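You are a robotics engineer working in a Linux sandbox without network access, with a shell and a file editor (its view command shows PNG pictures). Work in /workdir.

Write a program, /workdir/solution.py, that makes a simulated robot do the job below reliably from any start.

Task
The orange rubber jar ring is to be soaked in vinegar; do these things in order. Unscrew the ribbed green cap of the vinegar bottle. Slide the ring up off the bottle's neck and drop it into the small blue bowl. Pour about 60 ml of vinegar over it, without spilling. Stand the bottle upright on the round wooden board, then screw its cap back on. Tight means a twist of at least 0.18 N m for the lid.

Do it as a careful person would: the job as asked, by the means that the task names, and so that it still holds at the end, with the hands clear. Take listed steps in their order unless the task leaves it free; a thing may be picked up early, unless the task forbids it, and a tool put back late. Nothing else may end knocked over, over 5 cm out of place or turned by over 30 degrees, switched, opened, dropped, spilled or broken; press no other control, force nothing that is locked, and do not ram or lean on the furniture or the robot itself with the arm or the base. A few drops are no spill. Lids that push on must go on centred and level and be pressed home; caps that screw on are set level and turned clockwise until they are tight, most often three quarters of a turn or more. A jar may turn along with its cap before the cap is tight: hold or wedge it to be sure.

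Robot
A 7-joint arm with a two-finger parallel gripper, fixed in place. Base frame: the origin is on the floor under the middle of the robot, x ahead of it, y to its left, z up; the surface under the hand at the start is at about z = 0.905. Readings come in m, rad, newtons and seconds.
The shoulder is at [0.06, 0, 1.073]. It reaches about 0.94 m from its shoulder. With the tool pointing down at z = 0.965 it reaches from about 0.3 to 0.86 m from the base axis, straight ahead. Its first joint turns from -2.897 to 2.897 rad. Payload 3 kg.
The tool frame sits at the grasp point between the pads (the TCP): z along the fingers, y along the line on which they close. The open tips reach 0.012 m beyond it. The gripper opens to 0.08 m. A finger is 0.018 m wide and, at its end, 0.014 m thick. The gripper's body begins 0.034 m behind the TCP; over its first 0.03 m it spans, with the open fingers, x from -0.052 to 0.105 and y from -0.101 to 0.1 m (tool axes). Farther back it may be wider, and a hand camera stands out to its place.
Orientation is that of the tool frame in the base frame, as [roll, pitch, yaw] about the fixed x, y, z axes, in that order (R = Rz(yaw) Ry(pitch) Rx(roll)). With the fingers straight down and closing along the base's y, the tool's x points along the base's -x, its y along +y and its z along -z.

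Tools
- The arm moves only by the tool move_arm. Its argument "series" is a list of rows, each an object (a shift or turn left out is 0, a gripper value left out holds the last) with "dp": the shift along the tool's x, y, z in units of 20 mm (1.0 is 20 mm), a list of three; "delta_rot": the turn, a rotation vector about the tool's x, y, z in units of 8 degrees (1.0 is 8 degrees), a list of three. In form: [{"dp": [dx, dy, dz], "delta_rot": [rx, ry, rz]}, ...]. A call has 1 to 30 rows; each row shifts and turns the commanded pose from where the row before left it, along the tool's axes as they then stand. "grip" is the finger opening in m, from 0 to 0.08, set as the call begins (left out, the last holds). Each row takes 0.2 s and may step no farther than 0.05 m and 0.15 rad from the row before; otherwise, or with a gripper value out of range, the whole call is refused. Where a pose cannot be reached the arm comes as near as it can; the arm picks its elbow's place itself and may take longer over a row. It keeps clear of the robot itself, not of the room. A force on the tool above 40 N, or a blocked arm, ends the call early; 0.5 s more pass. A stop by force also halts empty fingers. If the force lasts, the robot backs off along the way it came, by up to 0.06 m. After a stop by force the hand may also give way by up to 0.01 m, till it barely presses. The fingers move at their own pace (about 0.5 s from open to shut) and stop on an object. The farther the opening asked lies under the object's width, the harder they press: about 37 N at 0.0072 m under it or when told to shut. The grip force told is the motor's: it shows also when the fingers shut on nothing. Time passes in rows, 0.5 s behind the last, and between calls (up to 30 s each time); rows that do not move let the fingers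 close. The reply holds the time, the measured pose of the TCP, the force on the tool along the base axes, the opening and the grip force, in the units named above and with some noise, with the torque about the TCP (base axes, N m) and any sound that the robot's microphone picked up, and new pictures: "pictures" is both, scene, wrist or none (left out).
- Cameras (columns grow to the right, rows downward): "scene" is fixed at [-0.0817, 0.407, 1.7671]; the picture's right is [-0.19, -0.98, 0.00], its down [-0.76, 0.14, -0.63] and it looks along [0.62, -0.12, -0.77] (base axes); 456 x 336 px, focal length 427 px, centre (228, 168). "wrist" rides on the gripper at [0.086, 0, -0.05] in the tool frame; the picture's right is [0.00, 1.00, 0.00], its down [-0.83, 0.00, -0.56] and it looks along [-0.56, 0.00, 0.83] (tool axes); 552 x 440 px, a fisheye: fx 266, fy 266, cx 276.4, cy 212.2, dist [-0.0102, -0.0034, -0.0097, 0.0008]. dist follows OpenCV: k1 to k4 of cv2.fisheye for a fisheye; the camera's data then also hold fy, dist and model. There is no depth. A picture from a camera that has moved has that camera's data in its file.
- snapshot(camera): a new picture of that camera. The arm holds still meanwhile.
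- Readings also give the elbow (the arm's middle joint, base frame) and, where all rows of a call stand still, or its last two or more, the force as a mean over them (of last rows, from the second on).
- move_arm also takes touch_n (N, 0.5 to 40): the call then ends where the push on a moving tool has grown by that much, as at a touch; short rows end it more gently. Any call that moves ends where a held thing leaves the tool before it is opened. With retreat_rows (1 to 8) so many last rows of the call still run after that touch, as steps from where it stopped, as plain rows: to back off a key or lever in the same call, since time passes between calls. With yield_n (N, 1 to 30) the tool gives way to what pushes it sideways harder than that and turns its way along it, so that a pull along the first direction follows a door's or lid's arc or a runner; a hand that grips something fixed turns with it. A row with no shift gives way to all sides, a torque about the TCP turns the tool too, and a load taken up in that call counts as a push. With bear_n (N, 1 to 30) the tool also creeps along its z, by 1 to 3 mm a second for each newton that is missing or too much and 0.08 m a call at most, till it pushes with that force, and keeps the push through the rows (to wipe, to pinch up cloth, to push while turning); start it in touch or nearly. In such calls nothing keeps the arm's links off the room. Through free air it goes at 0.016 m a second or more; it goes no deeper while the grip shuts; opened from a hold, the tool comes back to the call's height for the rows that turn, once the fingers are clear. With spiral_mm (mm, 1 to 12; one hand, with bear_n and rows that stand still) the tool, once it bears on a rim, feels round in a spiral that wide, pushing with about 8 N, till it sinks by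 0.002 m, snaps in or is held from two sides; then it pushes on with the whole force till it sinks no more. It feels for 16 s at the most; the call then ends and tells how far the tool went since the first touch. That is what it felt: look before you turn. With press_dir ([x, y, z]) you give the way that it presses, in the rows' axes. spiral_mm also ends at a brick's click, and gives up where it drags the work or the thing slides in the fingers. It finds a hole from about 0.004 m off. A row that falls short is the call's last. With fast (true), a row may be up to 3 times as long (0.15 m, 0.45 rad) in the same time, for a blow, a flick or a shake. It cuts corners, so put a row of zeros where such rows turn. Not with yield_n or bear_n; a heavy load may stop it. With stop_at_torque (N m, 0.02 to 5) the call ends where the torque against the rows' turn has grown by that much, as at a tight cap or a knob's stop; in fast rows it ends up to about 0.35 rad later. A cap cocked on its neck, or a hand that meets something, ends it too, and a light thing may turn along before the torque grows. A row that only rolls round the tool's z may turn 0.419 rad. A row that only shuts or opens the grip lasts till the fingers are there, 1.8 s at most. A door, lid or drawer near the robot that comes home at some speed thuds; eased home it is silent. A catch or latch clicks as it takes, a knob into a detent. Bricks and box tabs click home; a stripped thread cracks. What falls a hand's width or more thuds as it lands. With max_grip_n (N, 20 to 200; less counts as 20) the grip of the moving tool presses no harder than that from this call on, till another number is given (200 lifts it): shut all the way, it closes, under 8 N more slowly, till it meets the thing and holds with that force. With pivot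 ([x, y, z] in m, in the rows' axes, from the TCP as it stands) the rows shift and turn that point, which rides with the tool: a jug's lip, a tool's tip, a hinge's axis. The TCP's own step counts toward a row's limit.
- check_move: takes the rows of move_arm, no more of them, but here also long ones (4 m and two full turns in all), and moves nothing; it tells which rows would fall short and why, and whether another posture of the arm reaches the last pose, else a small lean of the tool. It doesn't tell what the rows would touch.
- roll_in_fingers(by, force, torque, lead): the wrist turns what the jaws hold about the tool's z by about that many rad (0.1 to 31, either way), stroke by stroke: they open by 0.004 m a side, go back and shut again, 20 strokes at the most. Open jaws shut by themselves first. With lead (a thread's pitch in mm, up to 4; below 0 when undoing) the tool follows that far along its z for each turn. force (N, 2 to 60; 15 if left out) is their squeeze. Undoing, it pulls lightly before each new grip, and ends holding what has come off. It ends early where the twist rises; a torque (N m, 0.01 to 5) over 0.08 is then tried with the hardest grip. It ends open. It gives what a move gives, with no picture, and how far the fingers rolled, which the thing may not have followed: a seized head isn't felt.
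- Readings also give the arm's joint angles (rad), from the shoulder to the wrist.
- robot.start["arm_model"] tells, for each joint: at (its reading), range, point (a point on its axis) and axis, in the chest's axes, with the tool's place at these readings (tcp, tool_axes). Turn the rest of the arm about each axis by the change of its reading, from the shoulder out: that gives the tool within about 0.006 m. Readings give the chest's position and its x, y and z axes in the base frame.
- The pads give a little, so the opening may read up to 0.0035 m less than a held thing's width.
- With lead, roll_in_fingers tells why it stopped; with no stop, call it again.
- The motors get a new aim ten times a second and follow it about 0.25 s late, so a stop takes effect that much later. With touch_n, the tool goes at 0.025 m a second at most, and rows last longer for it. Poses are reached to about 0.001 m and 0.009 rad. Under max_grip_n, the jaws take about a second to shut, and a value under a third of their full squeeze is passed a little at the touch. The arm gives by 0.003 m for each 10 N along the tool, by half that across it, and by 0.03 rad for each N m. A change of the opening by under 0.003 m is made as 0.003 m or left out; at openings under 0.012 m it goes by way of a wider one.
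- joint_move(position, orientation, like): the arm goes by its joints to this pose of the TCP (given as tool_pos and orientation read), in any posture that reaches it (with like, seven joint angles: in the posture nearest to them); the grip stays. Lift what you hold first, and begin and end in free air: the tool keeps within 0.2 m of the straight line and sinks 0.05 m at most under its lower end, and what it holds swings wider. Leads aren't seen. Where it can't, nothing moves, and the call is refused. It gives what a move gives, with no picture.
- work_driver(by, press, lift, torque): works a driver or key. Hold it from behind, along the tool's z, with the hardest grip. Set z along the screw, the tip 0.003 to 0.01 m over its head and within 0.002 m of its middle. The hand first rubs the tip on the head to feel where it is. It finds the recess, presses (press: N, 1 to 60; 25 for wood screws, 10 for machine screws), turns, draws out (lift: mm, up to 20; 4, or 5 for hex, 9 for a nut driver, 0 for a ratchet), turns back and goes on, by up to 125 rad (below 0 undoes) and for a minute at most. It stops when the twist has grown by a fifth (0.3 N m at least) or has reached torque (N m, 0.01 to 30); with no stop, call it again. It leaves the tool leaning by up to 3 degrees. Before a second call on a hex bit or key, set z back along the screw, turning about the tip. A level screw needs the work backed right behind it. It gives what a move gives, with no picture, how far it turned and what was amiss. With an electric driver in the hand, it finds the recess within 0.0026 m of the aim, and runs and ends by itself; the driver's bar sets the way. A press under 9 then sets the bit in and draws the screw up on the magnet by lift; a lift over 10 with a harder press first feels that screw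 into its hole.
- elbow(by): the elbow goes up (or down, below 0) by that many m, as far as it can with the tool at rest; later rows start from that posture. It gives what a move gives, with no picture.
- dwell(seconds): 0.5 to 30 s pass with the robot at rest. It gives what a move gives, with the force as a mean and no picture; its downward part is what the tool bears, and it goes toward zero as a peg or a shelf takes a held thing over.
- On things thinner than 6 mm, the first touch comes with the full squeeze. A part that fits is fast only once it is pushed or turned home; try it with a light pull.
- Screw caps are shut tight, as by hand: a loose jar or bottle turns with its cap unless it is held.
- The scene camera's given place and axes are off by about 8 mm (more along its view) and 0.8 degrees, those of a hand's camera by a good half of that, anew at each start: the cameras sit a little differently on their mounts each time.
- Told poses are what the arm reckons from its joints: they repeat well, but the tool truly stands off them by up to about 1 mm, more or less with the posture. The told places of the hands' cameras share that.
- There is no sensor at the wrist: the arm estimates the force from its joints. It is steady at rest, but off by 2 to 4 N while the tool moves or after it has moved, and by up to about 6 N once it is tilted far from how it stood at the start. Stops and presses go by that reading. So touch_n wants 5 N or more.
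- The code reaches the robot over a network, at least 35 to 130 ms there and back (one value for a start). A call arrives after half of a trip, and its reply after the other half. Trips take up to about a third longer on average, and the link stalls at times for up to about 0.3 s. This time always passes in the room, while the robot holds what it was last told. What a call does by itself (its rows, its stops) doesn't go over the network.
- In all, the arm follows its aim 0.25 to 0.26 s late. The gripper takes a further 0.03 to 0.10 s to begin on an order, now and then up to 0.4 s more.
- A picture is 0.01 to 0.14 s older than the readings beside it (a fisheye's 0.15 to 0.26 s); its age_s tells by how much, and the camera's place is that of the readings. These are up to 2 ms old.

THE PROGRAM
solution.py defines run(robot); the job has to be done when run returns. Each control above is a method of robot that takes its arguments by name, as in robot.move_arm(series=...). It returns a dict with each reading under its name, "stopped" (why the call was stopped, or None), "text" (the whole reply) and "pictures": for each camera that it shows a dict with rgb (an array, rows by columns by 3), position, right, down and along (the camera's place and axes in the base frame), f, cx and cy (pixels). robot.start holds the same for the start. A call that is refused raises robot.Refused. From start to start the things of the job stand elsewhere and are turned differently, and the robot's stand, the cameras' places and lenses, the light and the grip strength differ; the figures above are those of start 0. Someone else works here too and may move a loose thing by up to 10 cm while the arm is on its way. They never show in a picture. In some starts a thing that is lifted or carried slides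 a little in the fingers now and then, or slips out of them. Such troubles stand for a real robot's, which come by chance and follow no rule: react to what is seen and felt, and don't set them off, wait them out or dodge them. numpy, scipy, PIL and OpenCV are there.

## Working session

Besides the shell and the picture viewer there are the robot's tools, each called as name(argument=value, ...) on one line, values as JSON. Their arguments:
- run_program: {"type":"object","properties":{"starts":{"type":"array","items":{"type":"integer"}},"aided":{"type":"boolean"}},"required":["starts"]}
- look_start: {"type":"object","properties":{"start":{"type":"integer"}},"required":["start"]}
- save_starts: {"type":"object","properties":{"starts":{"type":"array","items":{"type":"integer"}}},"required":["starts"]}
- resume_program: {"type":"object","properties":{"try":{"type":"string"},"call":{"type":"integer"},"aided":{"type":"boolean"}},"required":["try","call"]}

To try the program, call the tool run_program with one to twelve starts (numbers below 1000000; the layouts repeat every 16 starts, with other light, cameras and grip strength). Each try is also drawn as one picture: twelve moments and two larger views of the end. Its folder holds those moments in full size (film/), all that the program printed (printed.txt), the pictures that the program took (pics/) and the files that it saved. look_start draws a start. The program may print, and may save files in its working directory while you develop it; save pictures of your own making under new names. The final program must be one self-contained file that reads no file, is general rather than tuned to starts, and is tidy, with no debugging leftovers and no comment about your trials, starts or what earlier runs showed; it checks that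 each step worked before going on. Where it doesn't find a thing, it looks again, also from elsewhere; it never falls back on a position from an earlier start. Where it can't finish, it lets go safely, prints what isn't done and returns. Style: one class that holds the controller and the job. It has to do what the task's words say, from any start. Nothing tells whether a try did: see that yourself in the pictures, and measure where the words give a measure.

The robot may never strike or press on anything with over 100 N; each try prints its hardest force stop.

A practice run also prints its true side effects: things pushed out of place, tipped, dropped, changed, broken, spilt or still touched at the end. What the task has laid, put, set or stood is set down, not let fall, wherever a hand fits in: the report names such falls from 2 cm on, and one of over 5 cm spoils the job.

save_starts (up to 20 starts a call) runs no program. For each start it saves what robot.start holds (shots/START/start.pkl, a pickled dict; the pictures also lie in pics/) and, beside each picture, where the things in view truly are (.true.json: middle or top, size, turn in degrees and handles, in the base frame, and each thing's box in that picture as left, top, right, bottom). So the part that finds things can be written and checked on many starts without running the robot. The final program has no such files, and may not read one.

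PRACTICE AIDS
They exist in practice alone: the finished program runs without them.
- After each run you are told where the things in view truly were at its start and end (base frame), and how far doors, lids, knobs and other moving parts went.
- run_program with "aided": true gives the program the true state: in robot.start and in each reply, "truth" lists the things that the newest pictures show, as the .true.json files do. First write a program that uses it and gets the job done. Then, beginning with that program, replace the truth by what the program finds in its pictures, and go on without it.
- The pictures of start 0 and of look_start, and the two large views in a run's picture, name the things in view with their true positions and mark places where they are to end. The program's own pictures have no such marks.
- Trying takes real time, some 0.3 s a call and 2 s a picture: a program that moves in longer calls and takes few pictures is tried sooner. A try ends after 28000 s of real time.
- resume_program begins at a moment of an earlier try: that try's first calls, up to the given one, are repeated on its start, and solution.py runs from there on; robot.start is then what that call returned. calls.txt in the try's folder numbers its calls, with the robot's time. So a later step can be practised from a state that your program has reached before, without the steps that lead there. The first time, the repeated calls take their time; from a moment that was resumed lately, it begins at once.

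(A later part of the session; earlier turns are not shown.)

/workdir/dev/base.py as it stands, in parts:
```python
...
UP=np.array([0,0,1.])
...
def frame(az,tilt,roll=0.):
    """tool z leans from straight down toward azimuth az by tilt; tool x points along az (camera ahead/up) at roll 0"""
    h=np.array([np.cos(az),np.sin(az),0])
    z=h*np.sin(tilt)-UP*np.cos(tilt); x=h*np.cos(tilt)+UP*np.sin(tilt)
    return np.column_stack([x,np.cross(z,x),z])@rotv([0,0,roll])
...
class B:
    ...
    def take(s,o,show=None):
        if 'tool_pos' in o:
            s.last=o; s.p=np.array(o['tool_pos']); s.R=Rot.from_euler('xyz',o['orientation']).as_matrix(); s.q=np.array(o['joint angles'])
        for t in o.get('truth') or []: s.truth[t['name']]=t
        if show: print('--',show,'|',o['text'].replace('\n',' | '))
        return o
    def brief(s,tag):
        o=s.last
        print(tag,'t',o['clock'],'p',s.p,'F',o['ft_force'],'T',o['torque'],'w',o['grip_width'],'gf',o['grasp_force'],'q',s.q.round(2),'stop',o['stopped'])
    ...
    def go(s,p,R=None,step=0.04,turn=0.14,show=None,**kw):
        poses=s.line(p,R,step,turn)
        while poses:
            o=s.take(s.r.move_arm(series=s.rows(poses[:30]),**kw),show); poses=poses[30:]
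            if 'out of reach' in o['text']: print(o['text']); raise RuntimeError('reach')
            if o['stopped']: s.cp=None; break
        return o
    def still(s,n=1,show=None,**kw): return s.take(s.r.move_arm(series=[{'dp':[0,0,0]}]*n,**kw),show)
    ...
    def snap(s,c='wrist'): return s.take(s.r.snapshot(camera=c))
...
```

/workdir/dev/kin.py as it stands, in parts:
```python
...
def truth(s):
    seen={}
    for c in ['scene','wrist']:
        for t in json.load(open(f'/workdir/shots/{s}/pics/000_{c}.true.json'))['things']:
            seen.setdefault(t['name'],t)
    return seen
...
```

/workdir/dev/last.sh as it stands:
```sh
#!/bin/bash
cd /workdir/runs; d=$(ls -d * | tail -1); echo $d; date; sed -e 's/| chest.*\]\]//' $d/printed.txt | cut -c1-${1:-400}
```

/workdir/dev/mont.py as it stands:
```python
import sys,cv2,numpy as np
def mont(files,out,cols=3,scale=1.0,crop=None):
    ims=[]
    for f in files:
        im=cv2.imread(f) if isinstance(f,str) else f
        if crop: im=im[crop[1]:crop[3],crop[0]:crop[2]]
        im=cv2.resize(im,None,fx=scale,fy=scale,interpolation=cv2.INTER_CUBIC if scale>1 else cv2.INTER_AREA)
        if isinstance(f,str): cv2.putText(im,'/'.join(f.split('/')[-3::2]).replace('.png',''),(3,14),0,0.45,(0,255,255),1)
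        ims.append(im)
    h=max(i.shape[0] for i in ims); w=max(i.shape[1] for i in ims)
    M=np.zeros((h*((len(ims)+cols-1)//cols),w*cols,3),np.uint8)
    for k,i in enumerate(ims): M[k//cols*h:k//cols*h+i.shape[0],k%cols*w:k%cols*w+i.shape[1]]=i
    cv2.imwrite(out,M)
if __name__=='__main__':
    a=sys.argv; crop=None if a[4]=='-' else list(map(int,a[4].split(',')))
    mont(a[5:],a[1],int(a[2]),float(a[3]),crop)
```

```bash
cd /workdir/runs; for d in $(ls -d * | tail -3); do echo $d; cat $d/printed.txt; done
```

```text
009_start17
[ 0.0743 -0.0347  0.0918  1.9709  1.5776  1.5619  1.2054] True
[('rubber', [0.547, 0.393, 1.077], 179.0, 0)]
8.9 1.1007 0.0581 11.3 None [('rubber', [0.547, 0.393, 1.101], 179.0, 0)]
10.1 1.1204 0.0581 11.7 None [('rubber', [0.547, 0.393, 1.121], 179.0, 0)]
10.9 1.1304 0.0581 11.5 None [('rubber', [0.547, 0.393, 1.131], 179.0, 0)]
11.9 1.14 0.0581 11.2 None [('rubber', [0.548, 0.393, 1.14], 179.0, 0)]
12.7 1.1502 0.0558 0.6 stopped in row 2: the held thing left the tool; the commanded pose is now the measured one [('rubber', [0.548, 0.393, 1.145], 178.0, 1)]
13.5 1.1598 0.0554 0.1 None [('rubber', [0.548, 0.392, 1.08], 176.0, 10)]
14.7 1.1802 0.0554 0.1 None [('rubber', [0.548, 0.392, 1.079], 176.0, 10)]
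16.0 1.2001 0.0554 0.1 None [('rubber', [0.548, 0.392, 1.079], 176.0, 10)]
17.8 1.2495 0.0554 0.1 None [('rubber', [0.548, 0.392, 1.079], 176.0, 10)]
19.6 1.1997 0.0554 0.1 None [('rubber', [0.548, 0.392, 1.079], 176.0, 10)]
21.4 1.1503 0.0554 0.0 None [('rubber', [0.548, 0.392, 1.079], 176.0, 10)]
22.6 1.1206 0.0554 0.1 None [('rubber', [0.548, 0.392, 1.079], 176.0, 10)]
23.8 1.15 0.0554 0.0 None [('rubber', [0.548, 0.392, 1.079], 176.0, 10)]
25.6 1.1999 0.0554 0.1 None [('rubber', [0.548, 0.392, 1.079], 176.0, 10)]
009_start4
[0.1541 0.0595 0.1388 1.8608 1.5809 1.519  1.2216] True
[('rubber', [0.537, 0.457, 1.077], 174.0, 0)]
8.9 1.1001 0.0555 31.4 None [('rubber', [0.536, 0.458, 1.1], 174.0, 0)]
10.1 1.1204 0.0555 31.3 None [('rubber', [0.536, 0.458, 1.12], 174.0, 0)]
10.9 1.1299 0.0555 31.0 None [('rubber', [0.536, 0.458, 1.13], 174.0, 0)]
12.0 1.1404 0.0555 31.5 None [('rubber', [0.537, 0.458, 1.14], 174.0, 0)]
13.5 1.1501 0.0555 0.0 None [('rubber', [0.537, 0.459, 1.079], 167.0, 7)]
14.5 1.1602 0.0555 0.1 None [('rubber', [0.537, 0.459, 1.078], 167.0, 7)]
15.8 1.1803 0.0555 0.1 None [('rubber', [0.537, 0.459, 1.078], 167.0, 7)]
17.0 1.2 0.0555 0.1 None [('rubber', [0.537, 0.459, 1.078], 167.0, 7)]
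18.9 1.2501 0.0555 0.1 None [('rubber', [0.537, 0.459, 1.078], 167.0, 7)]
20.7 1.1999 0.0555 0.1 None [('rubber', [0.537, 0.459, 1.078], 167.0, 7)]
22.5 1.1508 0.0555 0.0 None [('rubber', [0.537, 0.459, 1.078], 167.0, 7)]
23.8 1.1208 0.0555 0.0 None [('rubber', [0.537, 0.459, 1.078], 167.0, 7)]
25.0 1.1502 0.0555 0.1 None [('rubber', [0.537, 0.459, 1.078], 167.0, 7)]
26.9 1.2001 0.0555 0.1 None [('rubber', [0.537, 0.459, 1.078], 167.0, 7)]
009_start9
[ 0.2693 -0.3997 -0.0667  2.344   1.4811  1.7268  1.1918] True
[('rubber', [0.355, 0.379, 1.077], -164.0, 0)]
9.2 1.1 0.0588 18.7 None [('rubber', [0.356, 0.379, 1.1], -164.0, 0)]
10.4 1.1203 0.0588 18.4 None [('rubber', [0.356, 0.379, 1.12], -164.0, 0)]
11.2 1.1304 0.0588 18.8 None [('rubber', [0.356, 0.379, 1.13], -164.0, 0)]
12.2 1.1403 0.0588 18.5 None [('rubber', [0.356, 0.379, 1.14], -164.0, 0)]
13.1 1.1501 0.0542 1.2 stopped in row 2: the held thing left the tool; the commanded pose is now the measured one [('rubber', [0.356, 0.379, 1.145], -164.0, 0)]
13.9 1.1594 0.054 0.1 None [('rubber', [0.354, 0.376, 1.082], 174.0, 24)]
15.2 1.1798 0.054 0.0 None [('rubber', [0.354, 0.376, 1.082], 174.0, 24)]
16.4 1.1999 0.054 0.1 None [('rubber', [0.354, 0.376, 1.082], 174.0, 24)]
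18.2 1.2501 0.054 0.0 None [('rubber', [0.354, 0.376, 1.082], 174.0, 24)]
20.0 1.2001 0.054 0.0 None [('rubber', [0.354, 0.376, 1.082], 174.0, 24)]
21.9 1.1502 0.054 0.1 None [('rubber', [0.354, 0.376, 1.082], 174.0, 24)]
23.1 1.1207 0.054 0.0 None [('rubber', [0.354, 0.376, 1.082], 174.0, 24)]
24.3 1.151 0.054 0.0 None [('rubber', [0.354, 0.376, 1.082], 174.0, 24)]
26.1 1.2001 0.054 0.1 None [('rubber', [0.354, 0.376, 1.082], 174.0, 24)]
```

```bash
cd /workdir/dev; cat > e8.py <<'EOF'
def run(robot):
    b=B(robot)
    def tr(): return [(k[:6],v['centre'],v['size'],v['yaw'],v['tilt']) for k,v in b.truth.items() if k in('rubber jar seal',)]
    c=np.array([0.547,0.394,0]); 
    az=np.arctan2(c[1],c[0]-0.06)
    h=az+np.radians(70); u=np.array([np.cos(h),np.sin(h),0]); R=frame(h,np.pi/2)
    for g in (0.042,0.048,0.036):
        b.go(c+[0,0,1.0775],R,step=0.02)
        b.still(3,grip=g); b.brief('grip %.3f'%g)
        for z in (1.13,1.15,1.15,1.17,1.2,1.2,1.2,1.15,1.13,1.11,1.082):
            o=b.go(c+[0,0,z],R,step=0.01,pictures='wrist' if z>1.12 else 'none'); print(o['clock'],b.p[2],o['grip_width'],o['grasp_force'],o['stopped'],tr())
        b.still(3,grip=0.08)
EOF
cat base.py e8.py > ../solution.py
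```

```text
(no output)
```

resume_program(try="006_start1", call=28, aided=true)

```text
start 1: the program ran to its end; ended at 103 s after 42 calls; force stops 0; side effects: none; picture: runs/010_start1/film.png
truly, at the start (base frame, m): condiment bottle middle [0.547, 0.392, 1.021], turned 179.0 degrees; rubber jar seal middle [0.547, 0.392, 1.077], turned 179.0 degrees; small bowl middle [0.264, 0.406, 0.938], turned -17.0 degrees; round cheese board middle [0.586, 0.095, 0.912], turned 130.0 degrees; lid middle [0.547, 0.392, 1.132], turned 179.0 degrees
truly, at the end (base frame, m): condiment bottle middle [0.547, 0.394, 1.021], turned -175.0 degrees; rubber jar seal middle [0.546, 0.394, 1.078], turned 176.0 degrees; small bowl middle [0.264, 0.406, 0.938], turned -17.0 degrees; round cheese board middle [0.586, 0.095, 0.912], turned 130.0 degrees; lid middle [0.401, 0.57, 0.914], turned -59.0 degrees
03], -177.0, 0)]
grip 0.048 t 71.3 p [0.547  0.3939 1.0775] F [-3.0, -1.7, 2.2] T [-0.08, 0.14, -0.01] w 0.0574 gf 38.6 q [0.14 0.36 0.23 1.97 1.53 1.5  0.82] stop None
73.0 1.1305 0.0574 39.0 None [('rubber', [0.547, 0.394, 1.131], [0.06, 0.06, 0.003], -173.0, 1)]
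74.1 1.1508 0.046 1.0 stopped in row 3: the held thing left the tool; the commanded pose is now the measured one [('rubber', [0.547, 0.394, 1.145], [0.06, 0.06, 0.003], -173.0, 2)]
74.9 1.1499 0.049 0.1 None [('rubber', [0.546, 0.395, 1.079], [0.06, 0.06, 0.003], -180.0, 7)]
76.1 1.1701 0.049 0.1 None [('rubber', [0.546, 0.395, 1.078], [0.06, 0.06, 0.003], -180.0, 7)]
77.4 1.1999 0.049 0.0 None [('rubber', [0.546, 0.395, 1.078], [0.06, 0.06, 0.003], -180.0, 7)]
78.2 1.1997 0.049 0.1 None [('rubber', [0.546, 0.395, 1.078], [0.06, 0.06, 0.003], -180.0, 7)]
79.0 1.1997 0.049 0.0 None [('rubber', [0.546, 0.395, 1.078], [0.06, 0.06, 0.003], -180.0, 7)]
80.7 1.15 0.049 0.0 None [('rubber', [0.546, 0.395, 1.078], [0.06, 0.06, 0.003], -180.0, 7)]
81.9 1.1299 0.049 0.0 None [('rubber', [0.546, 0.395, 1.078], [0.06, 0.06, 0.003], -180.0, 7)]
82.8 1.1103 0.049 0.1 None [('rubber', [0.546, 0.395, 1.078], [0.06, 0.06, 0.003], -180.0, 7)]
84.0 1.0887 0.049 0.5 None [('rubber', [0.546, 0.395, 1.078], [0.06, 0.06, 0.003], -180.0, 7)]
grip 0.036 t 88.3 p [0.5467 0.3936 1.0781] F [-2.7, -1.0, 2.2] T [0.05, 0.06, -0.1] w 0.0555 gf 40.7 q [0.13 0.36 0.24 1.97 1.52 1.49 0.82] stop None
90.1 1.1302 0.0555 40.4 None [('rubber', [0.546, 0.394, 1.13], [0.06, 0.06, 0.003], -180.0, 6)]
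91.2 1.1509 0.0365 2.5 None [('rubber', [0.547, 0.394, 1.146], [0.06, 0.06, 0.003], 179.0, 6)]
92.0 1.1507 0.0365 2.7 None [('rubber', [0.547, 0.394, 1.146], [0.06, 0.06, 0.003], 179.0, 6)]
93.2 1.1701 0.0365 2.7 None [('rubber', [0.547, 0.394, 1.166], [0.06, 0.06, 0.003], 179.0, 6)]
94.5 1.2008 0.0365 2.6 None [('rubber', [0.547, 0.394, 1.196], [0.06, 0.06, 0.003], 179.0, 6)]
95.3 1.2006 0.0361 2.0 None [('rubber', [0.546, 0.395, 1.196], [0.06, 0.06, 0.003], 176.0, 6)]
96.1 1.2006 0.0365 2.4 None [('rubber', [0.546, 0.395, 1.195], [0.06, 0.06, 0.003], 176.0, 6)]
97.8 1.1511 0.0365 4.4 None [('rubber', [0.546, 0.395, 1.145], [0.06, 0.06, 0.003], 176.0, 6)]
99.0 1.1302 0.0524 41.5 None [('rubber', [0.546, 0.395, 1.123], [0.06, 0.06, 0.003], 176.0, 6)]
100.1 1.1103 0.0547 40.9 None [('rubber', [0.546, 0.395, 1.103], [0.06, 0.06, 0.003], 176.0, 6)]
101.2 1.085 0.0547 41.0 None [('rubber', [0.546, 0.395, 1.078], [0.06, 0.06, 0.003], 176.0, 6)]
```

```bash
/workdir/dev/last.sh 900; cd /workdir/runs/010*/pics; python3 /workdir/dev/mont.py /tmp/a.png 7 1.05 166,230,386,420 $PWD/*_wrist.png
```

```text
010_start1
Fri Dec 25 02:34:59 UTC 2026
grip 0.042 t 54.6 p [0.547  0.3945 1.0777] F [-3.6, -1.5, 2.1] T [0.01, 0.09, -0.07] w 0.0566 gf 40.9 q [0.15 0.36 0.22 1.97 1.53 1.5  0.82] stop None
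56.4 1.1298 0.0566 40.7 None [('rubber', [0.548, 0.393, 1.13], [0.06, 0.06, 0.003], -175.0, 1)]
57.4 1.1495 0.0422 1.5 stopped in row 3: the held thing left the tool; the commanded pose is now the measured one [('rubber', [0.548, 0.393, 1.145], [0.06, 0.06, 0.003], -176.0, 0)]
58.2 1.1498 0.0422 1.5 None [('rubber', [0.548, 0.393, 1.145], [0.06, 0.06, 0.003], -176.0, 0)]
59.3 1.1703 0.0422 1.5 None [('rubber', [0.547, 0.393, 1.166], [0.06, 0.06, 0.003], -176.0, 0)]
60.7 1.2002 0.0422 1.8 None [('rubber', [0.547, 0.393, 1.196], [0.06, 0.06, 0.003], -176.0, 0)]
61.5 1.2003 0.0422 1.5 None [('rubber', [0.547, 0.393, 1.196], [0.06, 0.06, 0.003], -176.0, 0)]
62.2 1.2002 0.0422 1.2 None [('rubber', [0.547, 0.393, 1.196], [0.06, 0.06, 0.003], -176.0, 0)]
64.0 1.1502 0.0422 1.9 None [('rubber', [0.547, 0.393, 1.146], [0.06, 0.06, 0.003], -176.0, 0)]
65.7 1.1304 0.0555 40.9 None [('rubber', [0.547, 0.393, 1.126], [0.06, 0.06, 0.003], -177.0, 0)]
66.6 1.1098 0.0559 40.8 None [('rubber', [0.547, 0.392, 1.105], [0.06, 0.06, 0.003], -177.0, 0)]
67.8 1.0832 0.0559 41.2 None [('rubber', [0.547, 0.393, 1.079], [0.06, 0.06, 0.003], -177.0, 0)]
grip 0.048 t 71.3 p [0.547  0.3939 1.0775] F [-3.0, -1.7, 2.2] T [-0.08, 0.14, -0.01] w 0.0574 gf 38.6 q [0.14 0.36 0.23 1.97 1.53 1.5  0.82] stop None
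73.0 1.1305 0.0574 39.0 None [('rubber', [0.547, 0.394, 1.131], [0.06, 0.06, 0.003], -173.0, 1)]
74.1 1.1508 0.046 1.0 stopped in row 3: the held thing left the tool; the commanded pose is now the measured one [('rubber', [0.547, 0.394, 1.145], [0.06, 0.06, 0.003], -173.0, 2)]
74.9 1.1499 0.049 0.1 None [('rubber', [0.546, 0.395, 1.079], [0.06, 0.06, 0.003], -180.0, 7)]
76.1 1.1701 0.049 0.1 None [('rubber', [0.546, 0.395, 1.078], [0.06, 0.06, 0.003], -180.0, 7)]
77.4 1.1999 0.049 0.0 None [('rubber', [0.546, 0.395, 1.078], [0.06, 0.06, 0.003], -180.0, 7)]
78.2 1.1997 0.049 0.1 None [('rubber', [0.546, 0.395, 1.078], [0.06, 0.06, 0.003], -180.0, 7)]
79.0 1.1997 0.049 0.0 None [('rubber', [0.546, 0.395, 1.078], [0.06, 0.06, 0.003], -180.0, 7)]
80.7 1.15 0.049 0.0 None [('rubber', [0.546, 0.395, 1.078], [0.06, 0.06, 0.003], -180.0, 7)]
81.9 1.1299 0.049 0.0 None [('rubber', [0.546, 0.395, 1.078], [0.06, 0.06, 0.003], -180.0, 7)]
82.8 1.1103 0.049 0.1 None [('rubber', [0.546, 0.395, 1.078], [0.06, 0.06, 0.003], -180.0, 7)]
84.0 1.0887 0.049 0.5 None [('rubber', [0.546, 0.395, 1.078], [0.06, 0.06, 0.003], -180.0, 7)]
grip 0.036 t 88.3 p [0.5467 0.3936 1.0781] F [-2.7, -1.0, 2.2] T [0.05, 0.06, -0.1] w 0.0555 gf 40.7 q [0.13 0.36 0.24 1.97 1.52 1.49 0.82] stop None
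90.1 1.1302 0.0555 40.4 None [('rubber', [0.546, 0.394, 1.13], [0.06, 0.06, 0.003], -180.0, 6)]
91.2 1.1509 0.0365 2.5 None [('rubber', [0.547, 0.394, 1.146], [0.06, 0.06, 0.003], 179.0, 6)]
92.0 1.1507 0.0365 2.7 None [('rubber', [0.547, 0.394, 1.146], [0.06, 0.06, 0.003], 179.0, 6)]
93.2 1.1701 0.0365 2.7 None [('rubber', [0.547, 0.394, 1.166], [0.06, 0.06, 0.003], 179.0, 6)]
94.5 1.2008 0.0365 2.6 None [('rubber', [0.547, 0.394, 1.196], [0.06, 0.06, 0.003], 179.0, 6)]
95.3 1.2006 0.0361 2.0 None [('rubber', [0.546, 0.395, 1.196], [0.06, 0.06, 0.003], 176.0, 6)]
96.1 1.2006 0.0365 2.4 None [('rubber', [0.546, 0.395, 1.195], [0.06, 0.06, 0.003], 176.0, 6)]
97.8 1.1511 0.0365 4.4 None [('rubber', [0.546, 0.395, 1.145], [0.06, 0.06, 0.003], 176.0, 6)]
99.0 1.1302 0.0524 41.5 None [('rubber', [0.546, 0.395, 1.123], [0.06, 0.06, 0.003], 176.0, 6)]
100.1 1.1103 0.0547 40.9 None [('rubber', [0.546, 0.395, 1.103], [0.06, 0.06, 0.003], 176.0, 6)]
101.2 1.085 0.0547 41.0 None [('rubber', [0.546, 0.395, 1.078], [0.06, 0.06, 0.003], 176.0, 6)]
```

View /tmp/a.png

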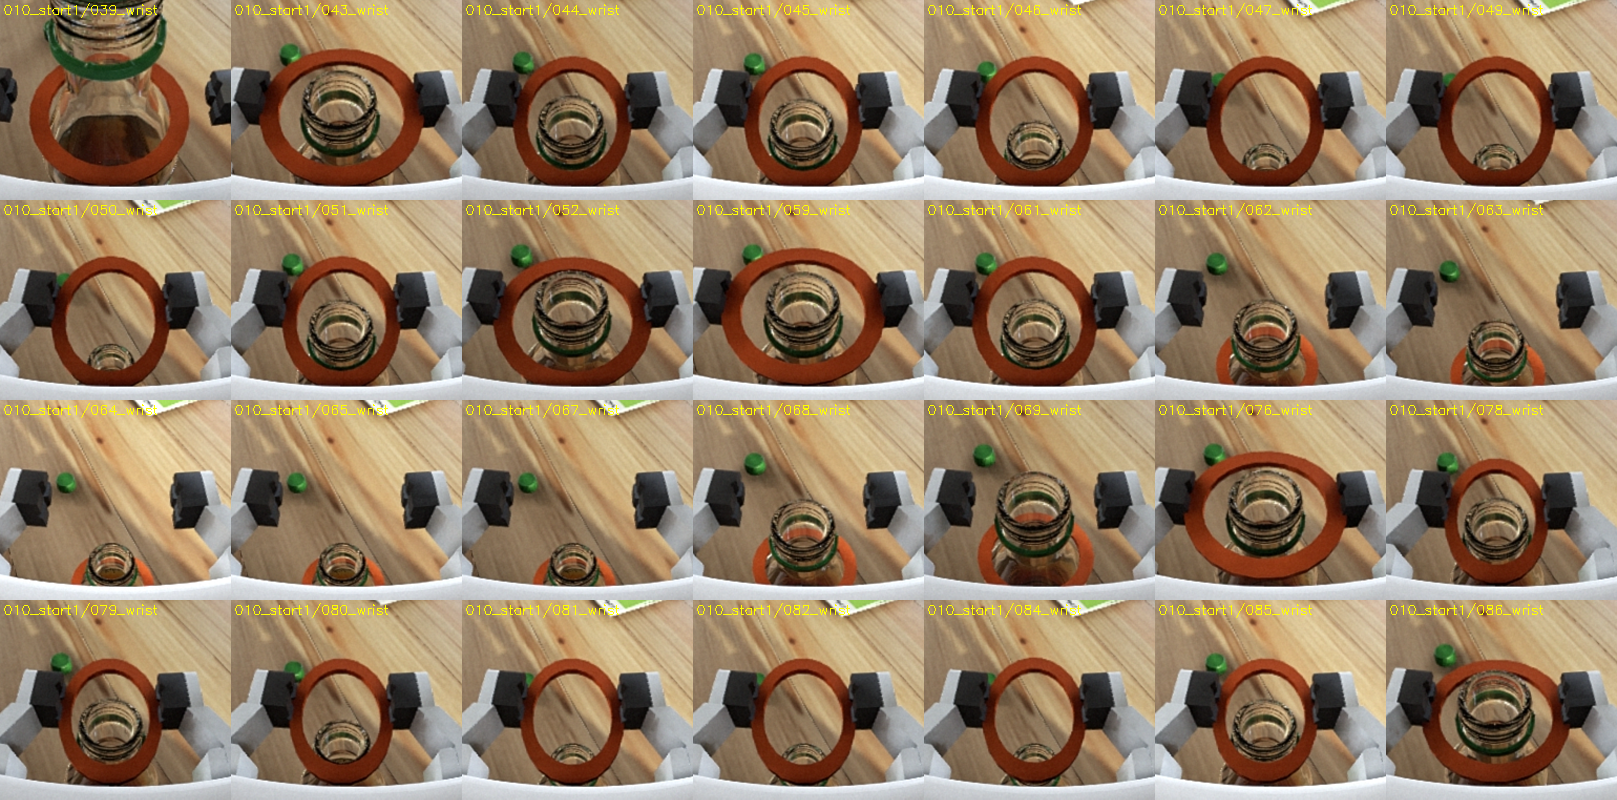

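```bash
cd /workdir/dev; sed -n 28,38p ../runs/010*/calls.txt; cat > e9.py <<'EOF'
def run(robot):
    b=B(robot)
    def tr(): print('  ',[(k[:6],v['centre'],v['yaw'],v['tilt']) for k,v in b.truth.items() if k in('rubber jar seal','condiment bottle')])
    c=np.array([0.547,0.394,0]); bowl=np.array([0.264,0.406,0])
    az=np.arctan2(c[1],c[0]-0.06)
    h=az+np.radians(70); u=np.array([np.cos(h),np.sin(h),0]); R=frame(h,np.pi/2)
    b.go(c-0.1*u+[0,0,1.22],R); b.brief('lift'); tr()
    R2=frame(h+0.5,np.radians(45))
    b.go(bowl+[0,0,1.15],R2,pictures='wrist'); b.brief('over bowl'); tr()
    b.go(bowl+[0,0,0.99],R2,pictures='wrist'); b.brief('in bowl'); tr()
    b.still(2,grip=0.07,pictures='wrist',show='drop'); tr()
    b.go(bowl+[0,0,1.05],R2,pictures='wrist'); b.brief('over bowl'); tr()
    b.go(bowl+[0,0,1.22],R2,grip=0.08)
    b.go(c-0.12*u+[0,0,1.22],R); b.brief('back')
    b.go(c-0.12*u+[0,0,1.02],R,pictures='wrist'); b.brief('back')
    b.go(c-0.003*u+[0,0,1.02],R,step=0.02,pictures='wrist'); b.brief('at'); tr()
    b.still(3,grip=0,pictures='wrist'); b.brief('grip'); tr()
    b.go(c-0.003*u+[0,0,1.05],R,step=0.01,pictures='wrist'); b.brief('lift'); tr()
    b.take(robot.dwell(seconds=3),'dwell')
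    h=np.radians(133); u=np.array([np.cos(h),np.sin(h),0]); left=np.cross(UP,u)
    def pose(th):
        R=frame(h,np.pi/2,-th)
        off=R@np.array([0.118,-0.013,0.003])
        lip=bowl-0.015*left
        z=0.905+0.123+off[2]
        return lip+[0,0,z]-off,R
    p,R=pose(0); b.go(p-0.12*left+[0,0,0.02],R,step=0.02,turn=0.07,pictures='both'); b.brief('beside'); tr()
    p,R=pose(np.radians(55)); b.go(p,R,step=0.02,turn=0.07,pictures='both'); b.brief('55'); tr()
    for th in (62,66,69,71,73,75,77,79,81):
        p,R=pose(np.radians(th)); b.go(p,R,step=0.02,turn=0.02); b.brief('th %d'%th)
        for k in range(4):
            o=b.take(robot.dwell(seconds=1.0)); print('     ',o['clock'],o['mean force'],o['torque'],[l for l in o['text'].split('\n') if 'sound' in l or 'hear' in l])
        b.snap('wrist'); b.snap('scene'); tr()
    p,R=pose(np.radians(55)); b.go(p,R,step=0.02,turn=0.1,pictures='both'); b.brief('55'); tr()
    p,R=pose(0); b.go(p-0.12*left+[0,0,0.02],R,step=0.02,turn=0.07,pictures='both'); b.brief('beside'); tr()
    b.take(robot.dwell(seconds=3),'dwell')
EOF
cat base.py e9.py > ../solution.py
```

```text
28 52.5 s move_arm
29 53.3 s move_arm
30 54.6 s move_arm
31 56.4 s move_arm
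32 57.4 s move_arm
33 58.2 s move_arm
34 59.3 s move_arm
35 60.7 s move_arm
36 61.5 s move_arm
37 62.2 s move_arm
38 64.0 s move_arm
```

resume_program(try="010_start1", call=35, aided=true)

```text
start 1: the program ran to its end; ended at 163 s after 80 calls; force stops 0; side effects: vinegar bottle is still touched; picture: runs/011_start1/film.png
truly, at the start (base frame, m): condiment bottle middle [0.547, 0.392, 1.021], turned 179.0 degrees; rubber jar seal middle [0.547, 0.392, 1.077], turned 179.0 degrees; small bowl middle [0.264, 0.406, 0.938], turned -17.0 degrees; round cheese board middle [0.586, 0.095, 0.912], turned 130.0 degrees; lid middle [0.547, 0.392, 1.132], turned 179.0 degrees
truly, at the end (base frame, m): condiment bottle middle [0.372, 0.506, 1.048], turned -151.0 degrees; rubber jar seal middle [0.272, 0.396, 0.921], turned -146.0 degrees; small bowl middle [0.264, 0.406, 0.938], turned -17.0 degrees; round cheese board middle [0.586, 0.095, 0.912], turned 130.0 degrees; lid middle [0.401, 0.57, 0.914], turned -59.0 degrees
.09, -0.13] []
   [('condim', [0.359, 0.494, 1.027], 179.0, 75), ('rubber', [0.273, 0.396, 0.921], -145.0, 15)]
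th 77 t 133.8 p [0.3624 0.493  1.0268] F [-1.8, -2.4, -6.6] T [-0.1, 0.19, -0.12] w 0.0635 gf 40.8 q [ 0.31  0.4   0.37  2.07  1.4   1.53 -0.64] stop None
      135.4 [-1.68, -2.08, -7.0] [-0.08, 0.2, -0.1] []
      136.9 [-1.67, -2.08, -7.0] [-0.08, 0.22, -0.09] []
      138.5 [-1.7, -2.06, -7.0] [-0.08, 0.21, -0.09] []
      140.0 [-1.68, -2.05, -6.99] [-0.08, 0.22, -0.08] []
   [('condim', [0.359, 0.494, 1.027], 175.0, 77), ('rubber', [0.273, 0.396, 0.921], -145.0, 15)]
th 79 t 141.1 p [0.3628 0.4937 1.0269] F [-1.7, -3.3, -6.9] T [-0.09, 0.19, -0.21] w 0.0635 gf 40.8 q [ 0.31  0.4   0.37  2.06  1.4   1.52 -0.67] stop None
      142.6 [-1.67, -3.23, -6.9] [-0.08, 0.17, -0.2] []
      144.2 [-1.69, -3.23, -6.91] [-0.07, 0.17, -0.2] []
      145.7 [-1.69, -3.21, -6.9] [-0.08, 0.17, -0.19] []
      147.3 [-1.69, -3.21, -6.91] [-0.08, 0.18, -0.2] []
   [('condim', [0.359, 0.495, 1.027], 171.0, 79), ('rubber', [0.273, 0.396, 0.921], -145.0, 15)]
th 81 t 148.3 p [0.3633 0.4938 1.0269] F [-1.8, -3.1, -6.9] T [-0.06, 0.12, -0.22] w 0.0635 gf 41.3 q [ 0.31  0.41  0.37  2.06  1.4   1.52 -0.7 ] stop None
      149.9 [-1.79, -3.13, -6.86] [-0.07, 0.11, -0.23] []
      151.4 [-1.79, -3.13, -6.88] [-0.07, 0.11, -0.22] []
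      152.9 [-1.77, -3.15, -6.88] [-0.07, 0.12, -0.23] []
      154.5 [-1.77, -3.16, -6.88] [-0.06, 0.11, -0.24] []
   [('condim', [0.36, 0.495, 1.027], 166.0, 81), ('rubber', [0.273, 0.396, 0.921], -145.0, 15)]
55 t 156.2 p [0.3529 0.4832 1.0267] F [-2.2, -2.2, -5.8] T [-0.21, 0.15, -0.1] w 0.0635 gf 41.2 q [ 0.3   0.37  0.37  2.12  1.41  1.53 -0.27] stop None
   [('condim', [0.35, 0.485, 1.028], -161.0, 55), ('rubber', [0.273, 0.396, 0.921], -145.0, 15)]
beside t 159.6 p [0.3738 0.5037 1.0473] F [-4.4, -2.4, -7.2] T [0.12, 0.12, -0.36] w 0.0635 gf 41.3 q [0.33 0.4  0.36 2.01 1.41 1.53 0.75] stop None
   [('condim', [0.372, 0.506, 1.049], -151.0, 0), ('rubber', [0.272, 0.396, 0.921], -146.0, 15)]
-- dwell | clock: 163.2 | tool_pos: [0.374, 0.5038, 1.0468] | orientation: [0.641, -1.567, -1.459] | ft_force: [-2.2, -1.5, -7.4] | mean force: [-2.23, -1.54, -7.31] | torque: [0.1, 0.08, -0.14] | grip_width: 0.0635 | grasp_force: 41.0 | joint angles: [0.325, 0.403, 0.358, 2.014, 1.41, 1.536, 0.754] | elbow: [0.2359, 0.09, 1.333] | chest position: [0.0, 0.0001, 1.073] | chest axes: [[1.0, 0.0, -0.0001], [0.0, 1.0, -0.0001], [0.0001, 0.0001, 1.0]]
```

```bash
/workdir/dev/last.sh 600; cd /workdir/runs/011*/pics; python3 /workdir/dev/mont.py /tmp/a.png 5 0.6 - $PWD/*_wrist.png;  python3 /workdir/dev/mont.py /tmp/b.png 5 1.4 160,100,390,300 $PWD/*_scene.png
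```

```text
011_start1
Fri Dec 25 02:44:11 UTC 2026
lift t 61.9 p [0.5788 0.2991 1.2198] F [-2.9, -0.6, 1.3] T [-0.01, 0.17, -0.12] w 0.0422 gf 1.0 q [0.02 0.19 0.15 1.87 1.47 1.71 1.08] stop None
   [('condim', [0.547, 0.394, 1.021], -175.0, 0), ('rubber', [0.579, 0.298, 1.215], -176.0, 0)]
over bowl t 64.4 p [0.2632 0.4052 1.1503] F [-0.7, 0.3, 0.5] T [0.08, -0.02, -0.02] w 0.0422 gf 1.3 q [ 0.28 -0.39  0.46  2.32  0.96  1.43  1.16] stop None
   [('condim', [0.547, 0.394, 1.021], -175.0, 0), ('rubber', [0.266, 0.403, 1.148], -143.0, 45)]
in bowl t 65.7 p [0.2639 0.4045 0.99  ] F [-2.2, -2.1, -0.3] T [0.27, -0.12, -0.16] w 0.0422 gf 0.9 q [ 0.3  -0.14  0.55  2.5   1.04  1.07  0.9 ] stop None
   [('condim', [0.547, 0.394, 1.021], -175.0, 0), ('rubber', [0.267, 0.402, 0.987], -143.0, 45)]
-- drop | clock: 66.9 | tool_pos: [0.2638, 0.4047, 0.9902] | orientation: [-3.141, -0.786, 2.408] | ft_force: [-1.1, 0.4, 0.6] | mean force: [-1.48, -0.02, 0.52] | torque: [0.06, -0.07, 0.04] | grip_width: 0.0703 | grasp_force: 0.1 | joint angles: [0.302, -0.141, 0.552, 2.503, 1.04, 1.072, 0.902] | elbow: [0.0709, 0.049, 1.3961] | joints allow a turn about the tool's z of: [1.047, -4.538] 
   [('condim', [0.547, 0.394, 1.021], -175.0, 0), ('rubber', [0.274, 0.395, 0.921], -145.0, 16)]
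over bowl t 67.9 p [0.2637 0.4049 1.05  ] F [-1.4, 0.5, 0.1] T [0.11, -0.01, 0.0] w 0.0703 gf 0.0 q [ 0.3  -0.26  0.52  2.46  1.01  1.21  1.  ] stop None
   [('condim', [0.547, 0.394, 1.021], -175.0, 0), ('rubber', [0.274, 0.396, 0.921], -145.0, 16)]
back t 71.9 p [0.5859 0.2799 1.2202] F [-2.8, -1.7, 1.1] T [0.06, 0.05, -0.28] w 0.0802 gf 0.0 q [0.06 0.21 0.06 1.84 1.46 1.76 1.08] stop None
back t 73.5 p [0.5862 0.2804 1.0205] F [-3.3, -1.5, 1.4] T [-0.02, 0.13, -0.2] w 0.0802 gf 0.1 q [0.06 0.49 0.07 1.9  1.39 1.69 0.73] stop None
at t 75.2 p [0.5476 0.3906 1.0198] F [-3.1, -2.3, 1.2] T [0.05, 0.11, -0.21] w 0.0802 gf 0.1 q [0.19 0.47 0.17 1.96 1.52 1.51 0.72] stop None
   [('condim', [0.547, 0.394, 1.021], -175.0, 0), ('rubber', [0.274, 0.396, 0.921], -145.0, 16)]
grip t 76.6 p [0.5479 0.3906 1.0199] F [-2.8, -1.4, 1.3] T [0.01, 0.14, -0.17] w 0.0635 gf 40.6 q [0.19 0.47 0.17 1.96 1.52 1.51 0.72] stop None
   [('condim', [0.547, 0.394, 1.021], -175.0, 0), ('rubber', [0.274, 0.396, 0.921], -145.0, 16)]
lift t 78.0 p [0.5481 0.3905 1.0493] F [-1.5, -1.0, -6.8] T [0.13, 0.13, -0.01] w 0.0635 gf 40.6 q [0.18 0.41 0.18 1.96 1.52 1.51 0.77] stop None
   [('condim', [0.547, 0.394, 1.051], -175.0, 0), ('rubber', [0.274, 0.396, 0.921], -145.0, 16)]
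-- dwell | clock: 81.5 | tool_pos: [0.5481, 0.3906, 1.0492] | orientation: [-0.626, -1.571, -0.609] | ft_force: [-1.3, -0.5, -6.9] | mean force: [-1.39, -0.44, -6.89] | torque: [0.13, 0.14, 0.07] | grip_width: 0.0635 | grasp_force: 41.1 | joint angles: [0.18, 0.414, 0.178, 1.963, 1.525, 1.513, 0.771] | elbow: [0.2551, 0.0501, 1.33] 
beside t 84.3 p [0.3742 0.5042 1.0466] F [-0.6, -3.0, -6.1] T [0.06, 0.0, -0.14] w 0.0635 gf 40.6 q [0.35 0.4  0.34 2.01 1.42 1.54 0.76] stop None
   [('condim', [0.372, 0.506, 1.048], -151.0, 0), ('rubber', [0.274, 0.396, 0.921], -145.0, 16)]
55 t 87.8 p [0.353  0.4846 1.0274] F [-1.6, -1.8, -6.2] T [-0.05, 0.16, -0.09] w 0.0635 gf 41.2 q [ 0.31  0.37  0.36  2.11  1.41  1.54 -0.27] stop None
   [('condim', [0.35, 0.486, 1.028], -160.0, 55), ('rubber', [0.273, 0.396, 0.921], -145.0, 15)]
th 62 t 89.7 p [0.3574 0.4886 1.0271] F [-2.5, -2.7, -6.3] T [-0.09, 0.17, -0.24] w 0.0635 gf 40.9 q [ 0.31  0.39  0.36  2.09  1.41  1.53 -0.38] stop None
      91.3 [-2.48, -2.68, -6.29] [-0.09, 0.17, -0.24] []
      92.8 [-2.5, -2.67, -6.31] [-0.08, 0.18, -0.25] []
      94.4 [-2.5, -2.67, -6.3] [-0.08, 0.18, -0.24] []
      95.9 [-2.48, -2.68, -6.3] [-0.09, 0.16, -0.23] []
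   [('condim', [0.354, 0.49, 1.028], -165.0, 62), ('rubber', [0.273, 0.396, 0.921], -145.0, 15)]
th 66 t 97.4 p [0.3597 0.4897 1.0268] F [-2.1, -2.2, -7.0] T [-0.06, 0.28, -0.14] w 0.0635 gf 41.1 q [ 0.31  0.39  0.36  2.08  1.4   1.53 -0.45] stop None
      98.9 [-2.13, -2.21, -6.96] [-0.06, 0.28, -0.14] []
      100.5 [-2.14, -2.21, -6.95] [-0.04, 0.28, -0.14] []
      102.0 [-2.13, -2.2, -6.95] [-0.05, 0.27, -0.14] []
      103.6 [-2.14, -2.2, -6.94] [-0.05, 0.28, -0.14] []
   [('condim', [0.356, 0.491, 1.028], -168.0, 66), ('rubber', [0.273, 0.396, 0.921], -145.0, 15)]
th 69 t 104.8 p [0.3604 0.4907 1.0275] F [-2.7, -1.6, -6.9] T [0.03, 0.18, -0.14] w 0.0635 gf 41.2 q [ 0.31  0.39  0.37  2.08  1.4   1.53 -0.49] stop None
      106.4 [-2.77, -1.63, -6.86] [0.02, 0.18, -0.14] []
      107.9 [-2.75, -1.61, -6.87] [0.03, 0.18, -0.14] []
      109.5 [-2.75, -1.63, -6.88] [0.02, 0.18, -0.13] []
      111.0 [-2.75, -1.62, -6.89] [0.01, 0.18, -0.14] []
   [('condim', [0.357, 0.492, 1.028], -171.0, 69), ('rubber', [0.273, 0.396, 0.921], -145.0, 15)]
th 71 t 112.1 p [0.3608 0.4921 1.0266] F [-2.6, -2.7, -5.4] T [-0.1, 0.08, -0.07] w 0.0635 gf 40.6 q [ 0.31  0.4   0.37  2.07  1.4   1.52 -0.53] stop None
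      113.6 [-2.58, -2.64, -5.44] [-0.09, 0.08, -0.06] []
      115.2 [-2.6, -2.64, -5.47] [-0.08, 0.08, -0.06] []
      116.7 [-2.6, -2.64, -5.48] [-0.11, 0.08, -0.06] []
      118.3 [-2.6, -2.64, -5.48] [-0.1, 0.07, -0.08] []
   [('condim', [0.357, 0.493, 1.027], -174.0, 71), ('rubber', [0.273, 0.396, 0.921], -145.0, 15)]
th 73 t 119.3 p [0.3622 0.4926 1.0266] F [-2.2, -1.3, -4.9] T [-0.26, 0.12, -0.05] w 0.0635 gf 41.3 q [ 0.31  0.4   0.37  2.07  1.4   1.53 -0.57] stop None
      120.9 [-2.31, -1.24, -4.82] [-0.25, 0.11, -0.06] []
      122.4 [-2.31, -1.24, -4.81] [-0.26, 0.12, -0.05] []
      124.0 [-2.31, -1.24, -4.83] [-0.26, 0.13, -0.04] []
      125.5 [-2.28, -1.24, -4.83] [-0.26, 0.1, -0.04] []
   [('condim', [0.359, 0.494, 1.027], -178.0, 73), ('rubber', [0.273, 0.396, 0.921], -145.0, 15)]
th 75 t 126.6 p [0.3623 0.4928 1.0269] F [-1.5, -2.9, -5.0] T [-0.2, 0.08, -0.15] w 0.0635 gf 40.8 q [ 0.31  0.4   0.37  2.07  1.4   1.52 -0.6 ] stop None
      128.1 [-1.4, -2.85, -4.97] [-0.2, 0.09, -0.12] []
      129.7 [-1.4, -2.85, -4.97] [-0.19, 0.1, -0.13] []
      131.2 [-1.4, -2.86, -4.96] [-0.2, 0.09, -0.14] []
      132.8 [-1.41, -2.88, -4.96] [-0.21, 0.09, -0.13] []
   [('condim', [0.359, 0.494, 1.027], 179.0, 75), ('rubber', [0.273, 0.396, 0.921], -145.0, 15)]
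th 77 t 133.8 p [0.3624 0.493  1.0268] F [-1.8, -2.4, -6.6] T [-0.1, 0.19, -0.12] w 0.0635 gf 40.8 q [ 0.31  0.4   0.37  2.07  1.4   1.53 -0.64] stop None
      135.4 [-1.68, -2.08, -7.0] [-0.08, 0.2, -0.1] []
      136.9 [-1.67, -2.08, -7.0] [-0.08, 0.22, -0.09] []
      138.5 [-1.7, -2.06, -7.0] [-0.08, 0.21, -0.09] []
      140.0 [-1.68, -2.05, -6.99] [-0.08, 0.22, -0.08] []
   [('condim', [0.359, 0.494, 1.027], 175.0, 77), ('rubber', [0.273, 0.396, 0.921], -145.0, 15)]
th 79 t 141.1 p [0.3628 0.4937 1.0269] F [-1.7, -3.3, -6.9] T [-0.09, 0.19, -0.21] w 0.0635 gf 40.8 q [ 0.31  0.4   0.37  2.06  1.4   1.52 -0.67] stop None
      142.6 [-1.67, -3.23, -6.9] [-0.08, 0.17, -0.2] []
      144.2 [-1.69, -3.23, -6.91] [-0.07, 0.17, -0.2] []
      145.7 [-1.69, -3.21, -6.9] [-0.08, 0.17, -0.19] []
      147.3 [-1.69, -3.21, -6.91] [-0.08, 0.18, -0.2] []
   [('condim', [0.359, 0.495, 1.027], 171.0, 79), ('rubber', [0.273, 0.396, 0.921], -145.0, 15)]
th 81 t 148.3 p [0.3633 0.4938 1.0269] F [-1.8, -3.1, -6.9] T [-0.06, 0.12, -0.22] w 0.0635 gf 41.3 q [ 0.31  0.41  0.37  2.06  1.4   1.52 -0.7 ] stop None
      149.9 [-1.79, -3.13, -6.86] [-0.07, 0.11, -0.23] []
      151.4 [-1.79, -3.13, -6.88] [-0.07, 0.11, -0.22] []
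      152.9 [-1.77, -3.15, -6.88] [-0.07, 0.12, -0.23] []
      154.5 [-1.77, -3.16, -6.88] [-0.06, 0.11, -0.24] []
   [('condim', [0.36, 0.495, 1.027], 166.0, 81), ('rubber', [0.273, 0.396, 0.921], -145.0, 15)]
55 t 156.2 p [0.3529 0.4832 1.0267] F [-2.2, -2.2, -5.8] T [-0.21, 0.15, -0.1] w 0.0635 gf 41.2 q [ 0.3   0.37  0.37  2.12  1.41  1.53 -0.27] stop None
   [('condim', [0.35, 0.485, 1.028], -161.0, 55), ('rubber', [0.273, 0.396, 0.921], -145.0, 15)]
beside t 159.6 p [0.3738 0.5037 1.0473] F [-4.4, -2.4, -7.2] T [0.12, 0.12, -0.36] w 0.0635 gf 41.3 q [0.33 0.4  0.36 2.01 1.41 1.53 0.75] stop None
   [('condim', [0.372, 0.506, 1.049], -151.0, 0), ('rubber', [0.272, 0.396, 0.921], -146.0, 15)]
-- dwell | clock: 163.2 | tool_pos: [0.374, 0.5038, 1.0468] | orientation: [0.641, -1.567, -1.459] | ft_force: [-2.2, -1.5, -7.4] | mean force: [-2.23, -1.54, -7.31] | torque: [0.1, 0.08, -0.14] | grip_width: 0.0635 | grasp_force: 41.0 | joint angles: [0.325, 0.403, 0.358, 2.014, 1.41, 1.536, 0.754] | elbow: [0.2359, 0.09, 1.333] 
```

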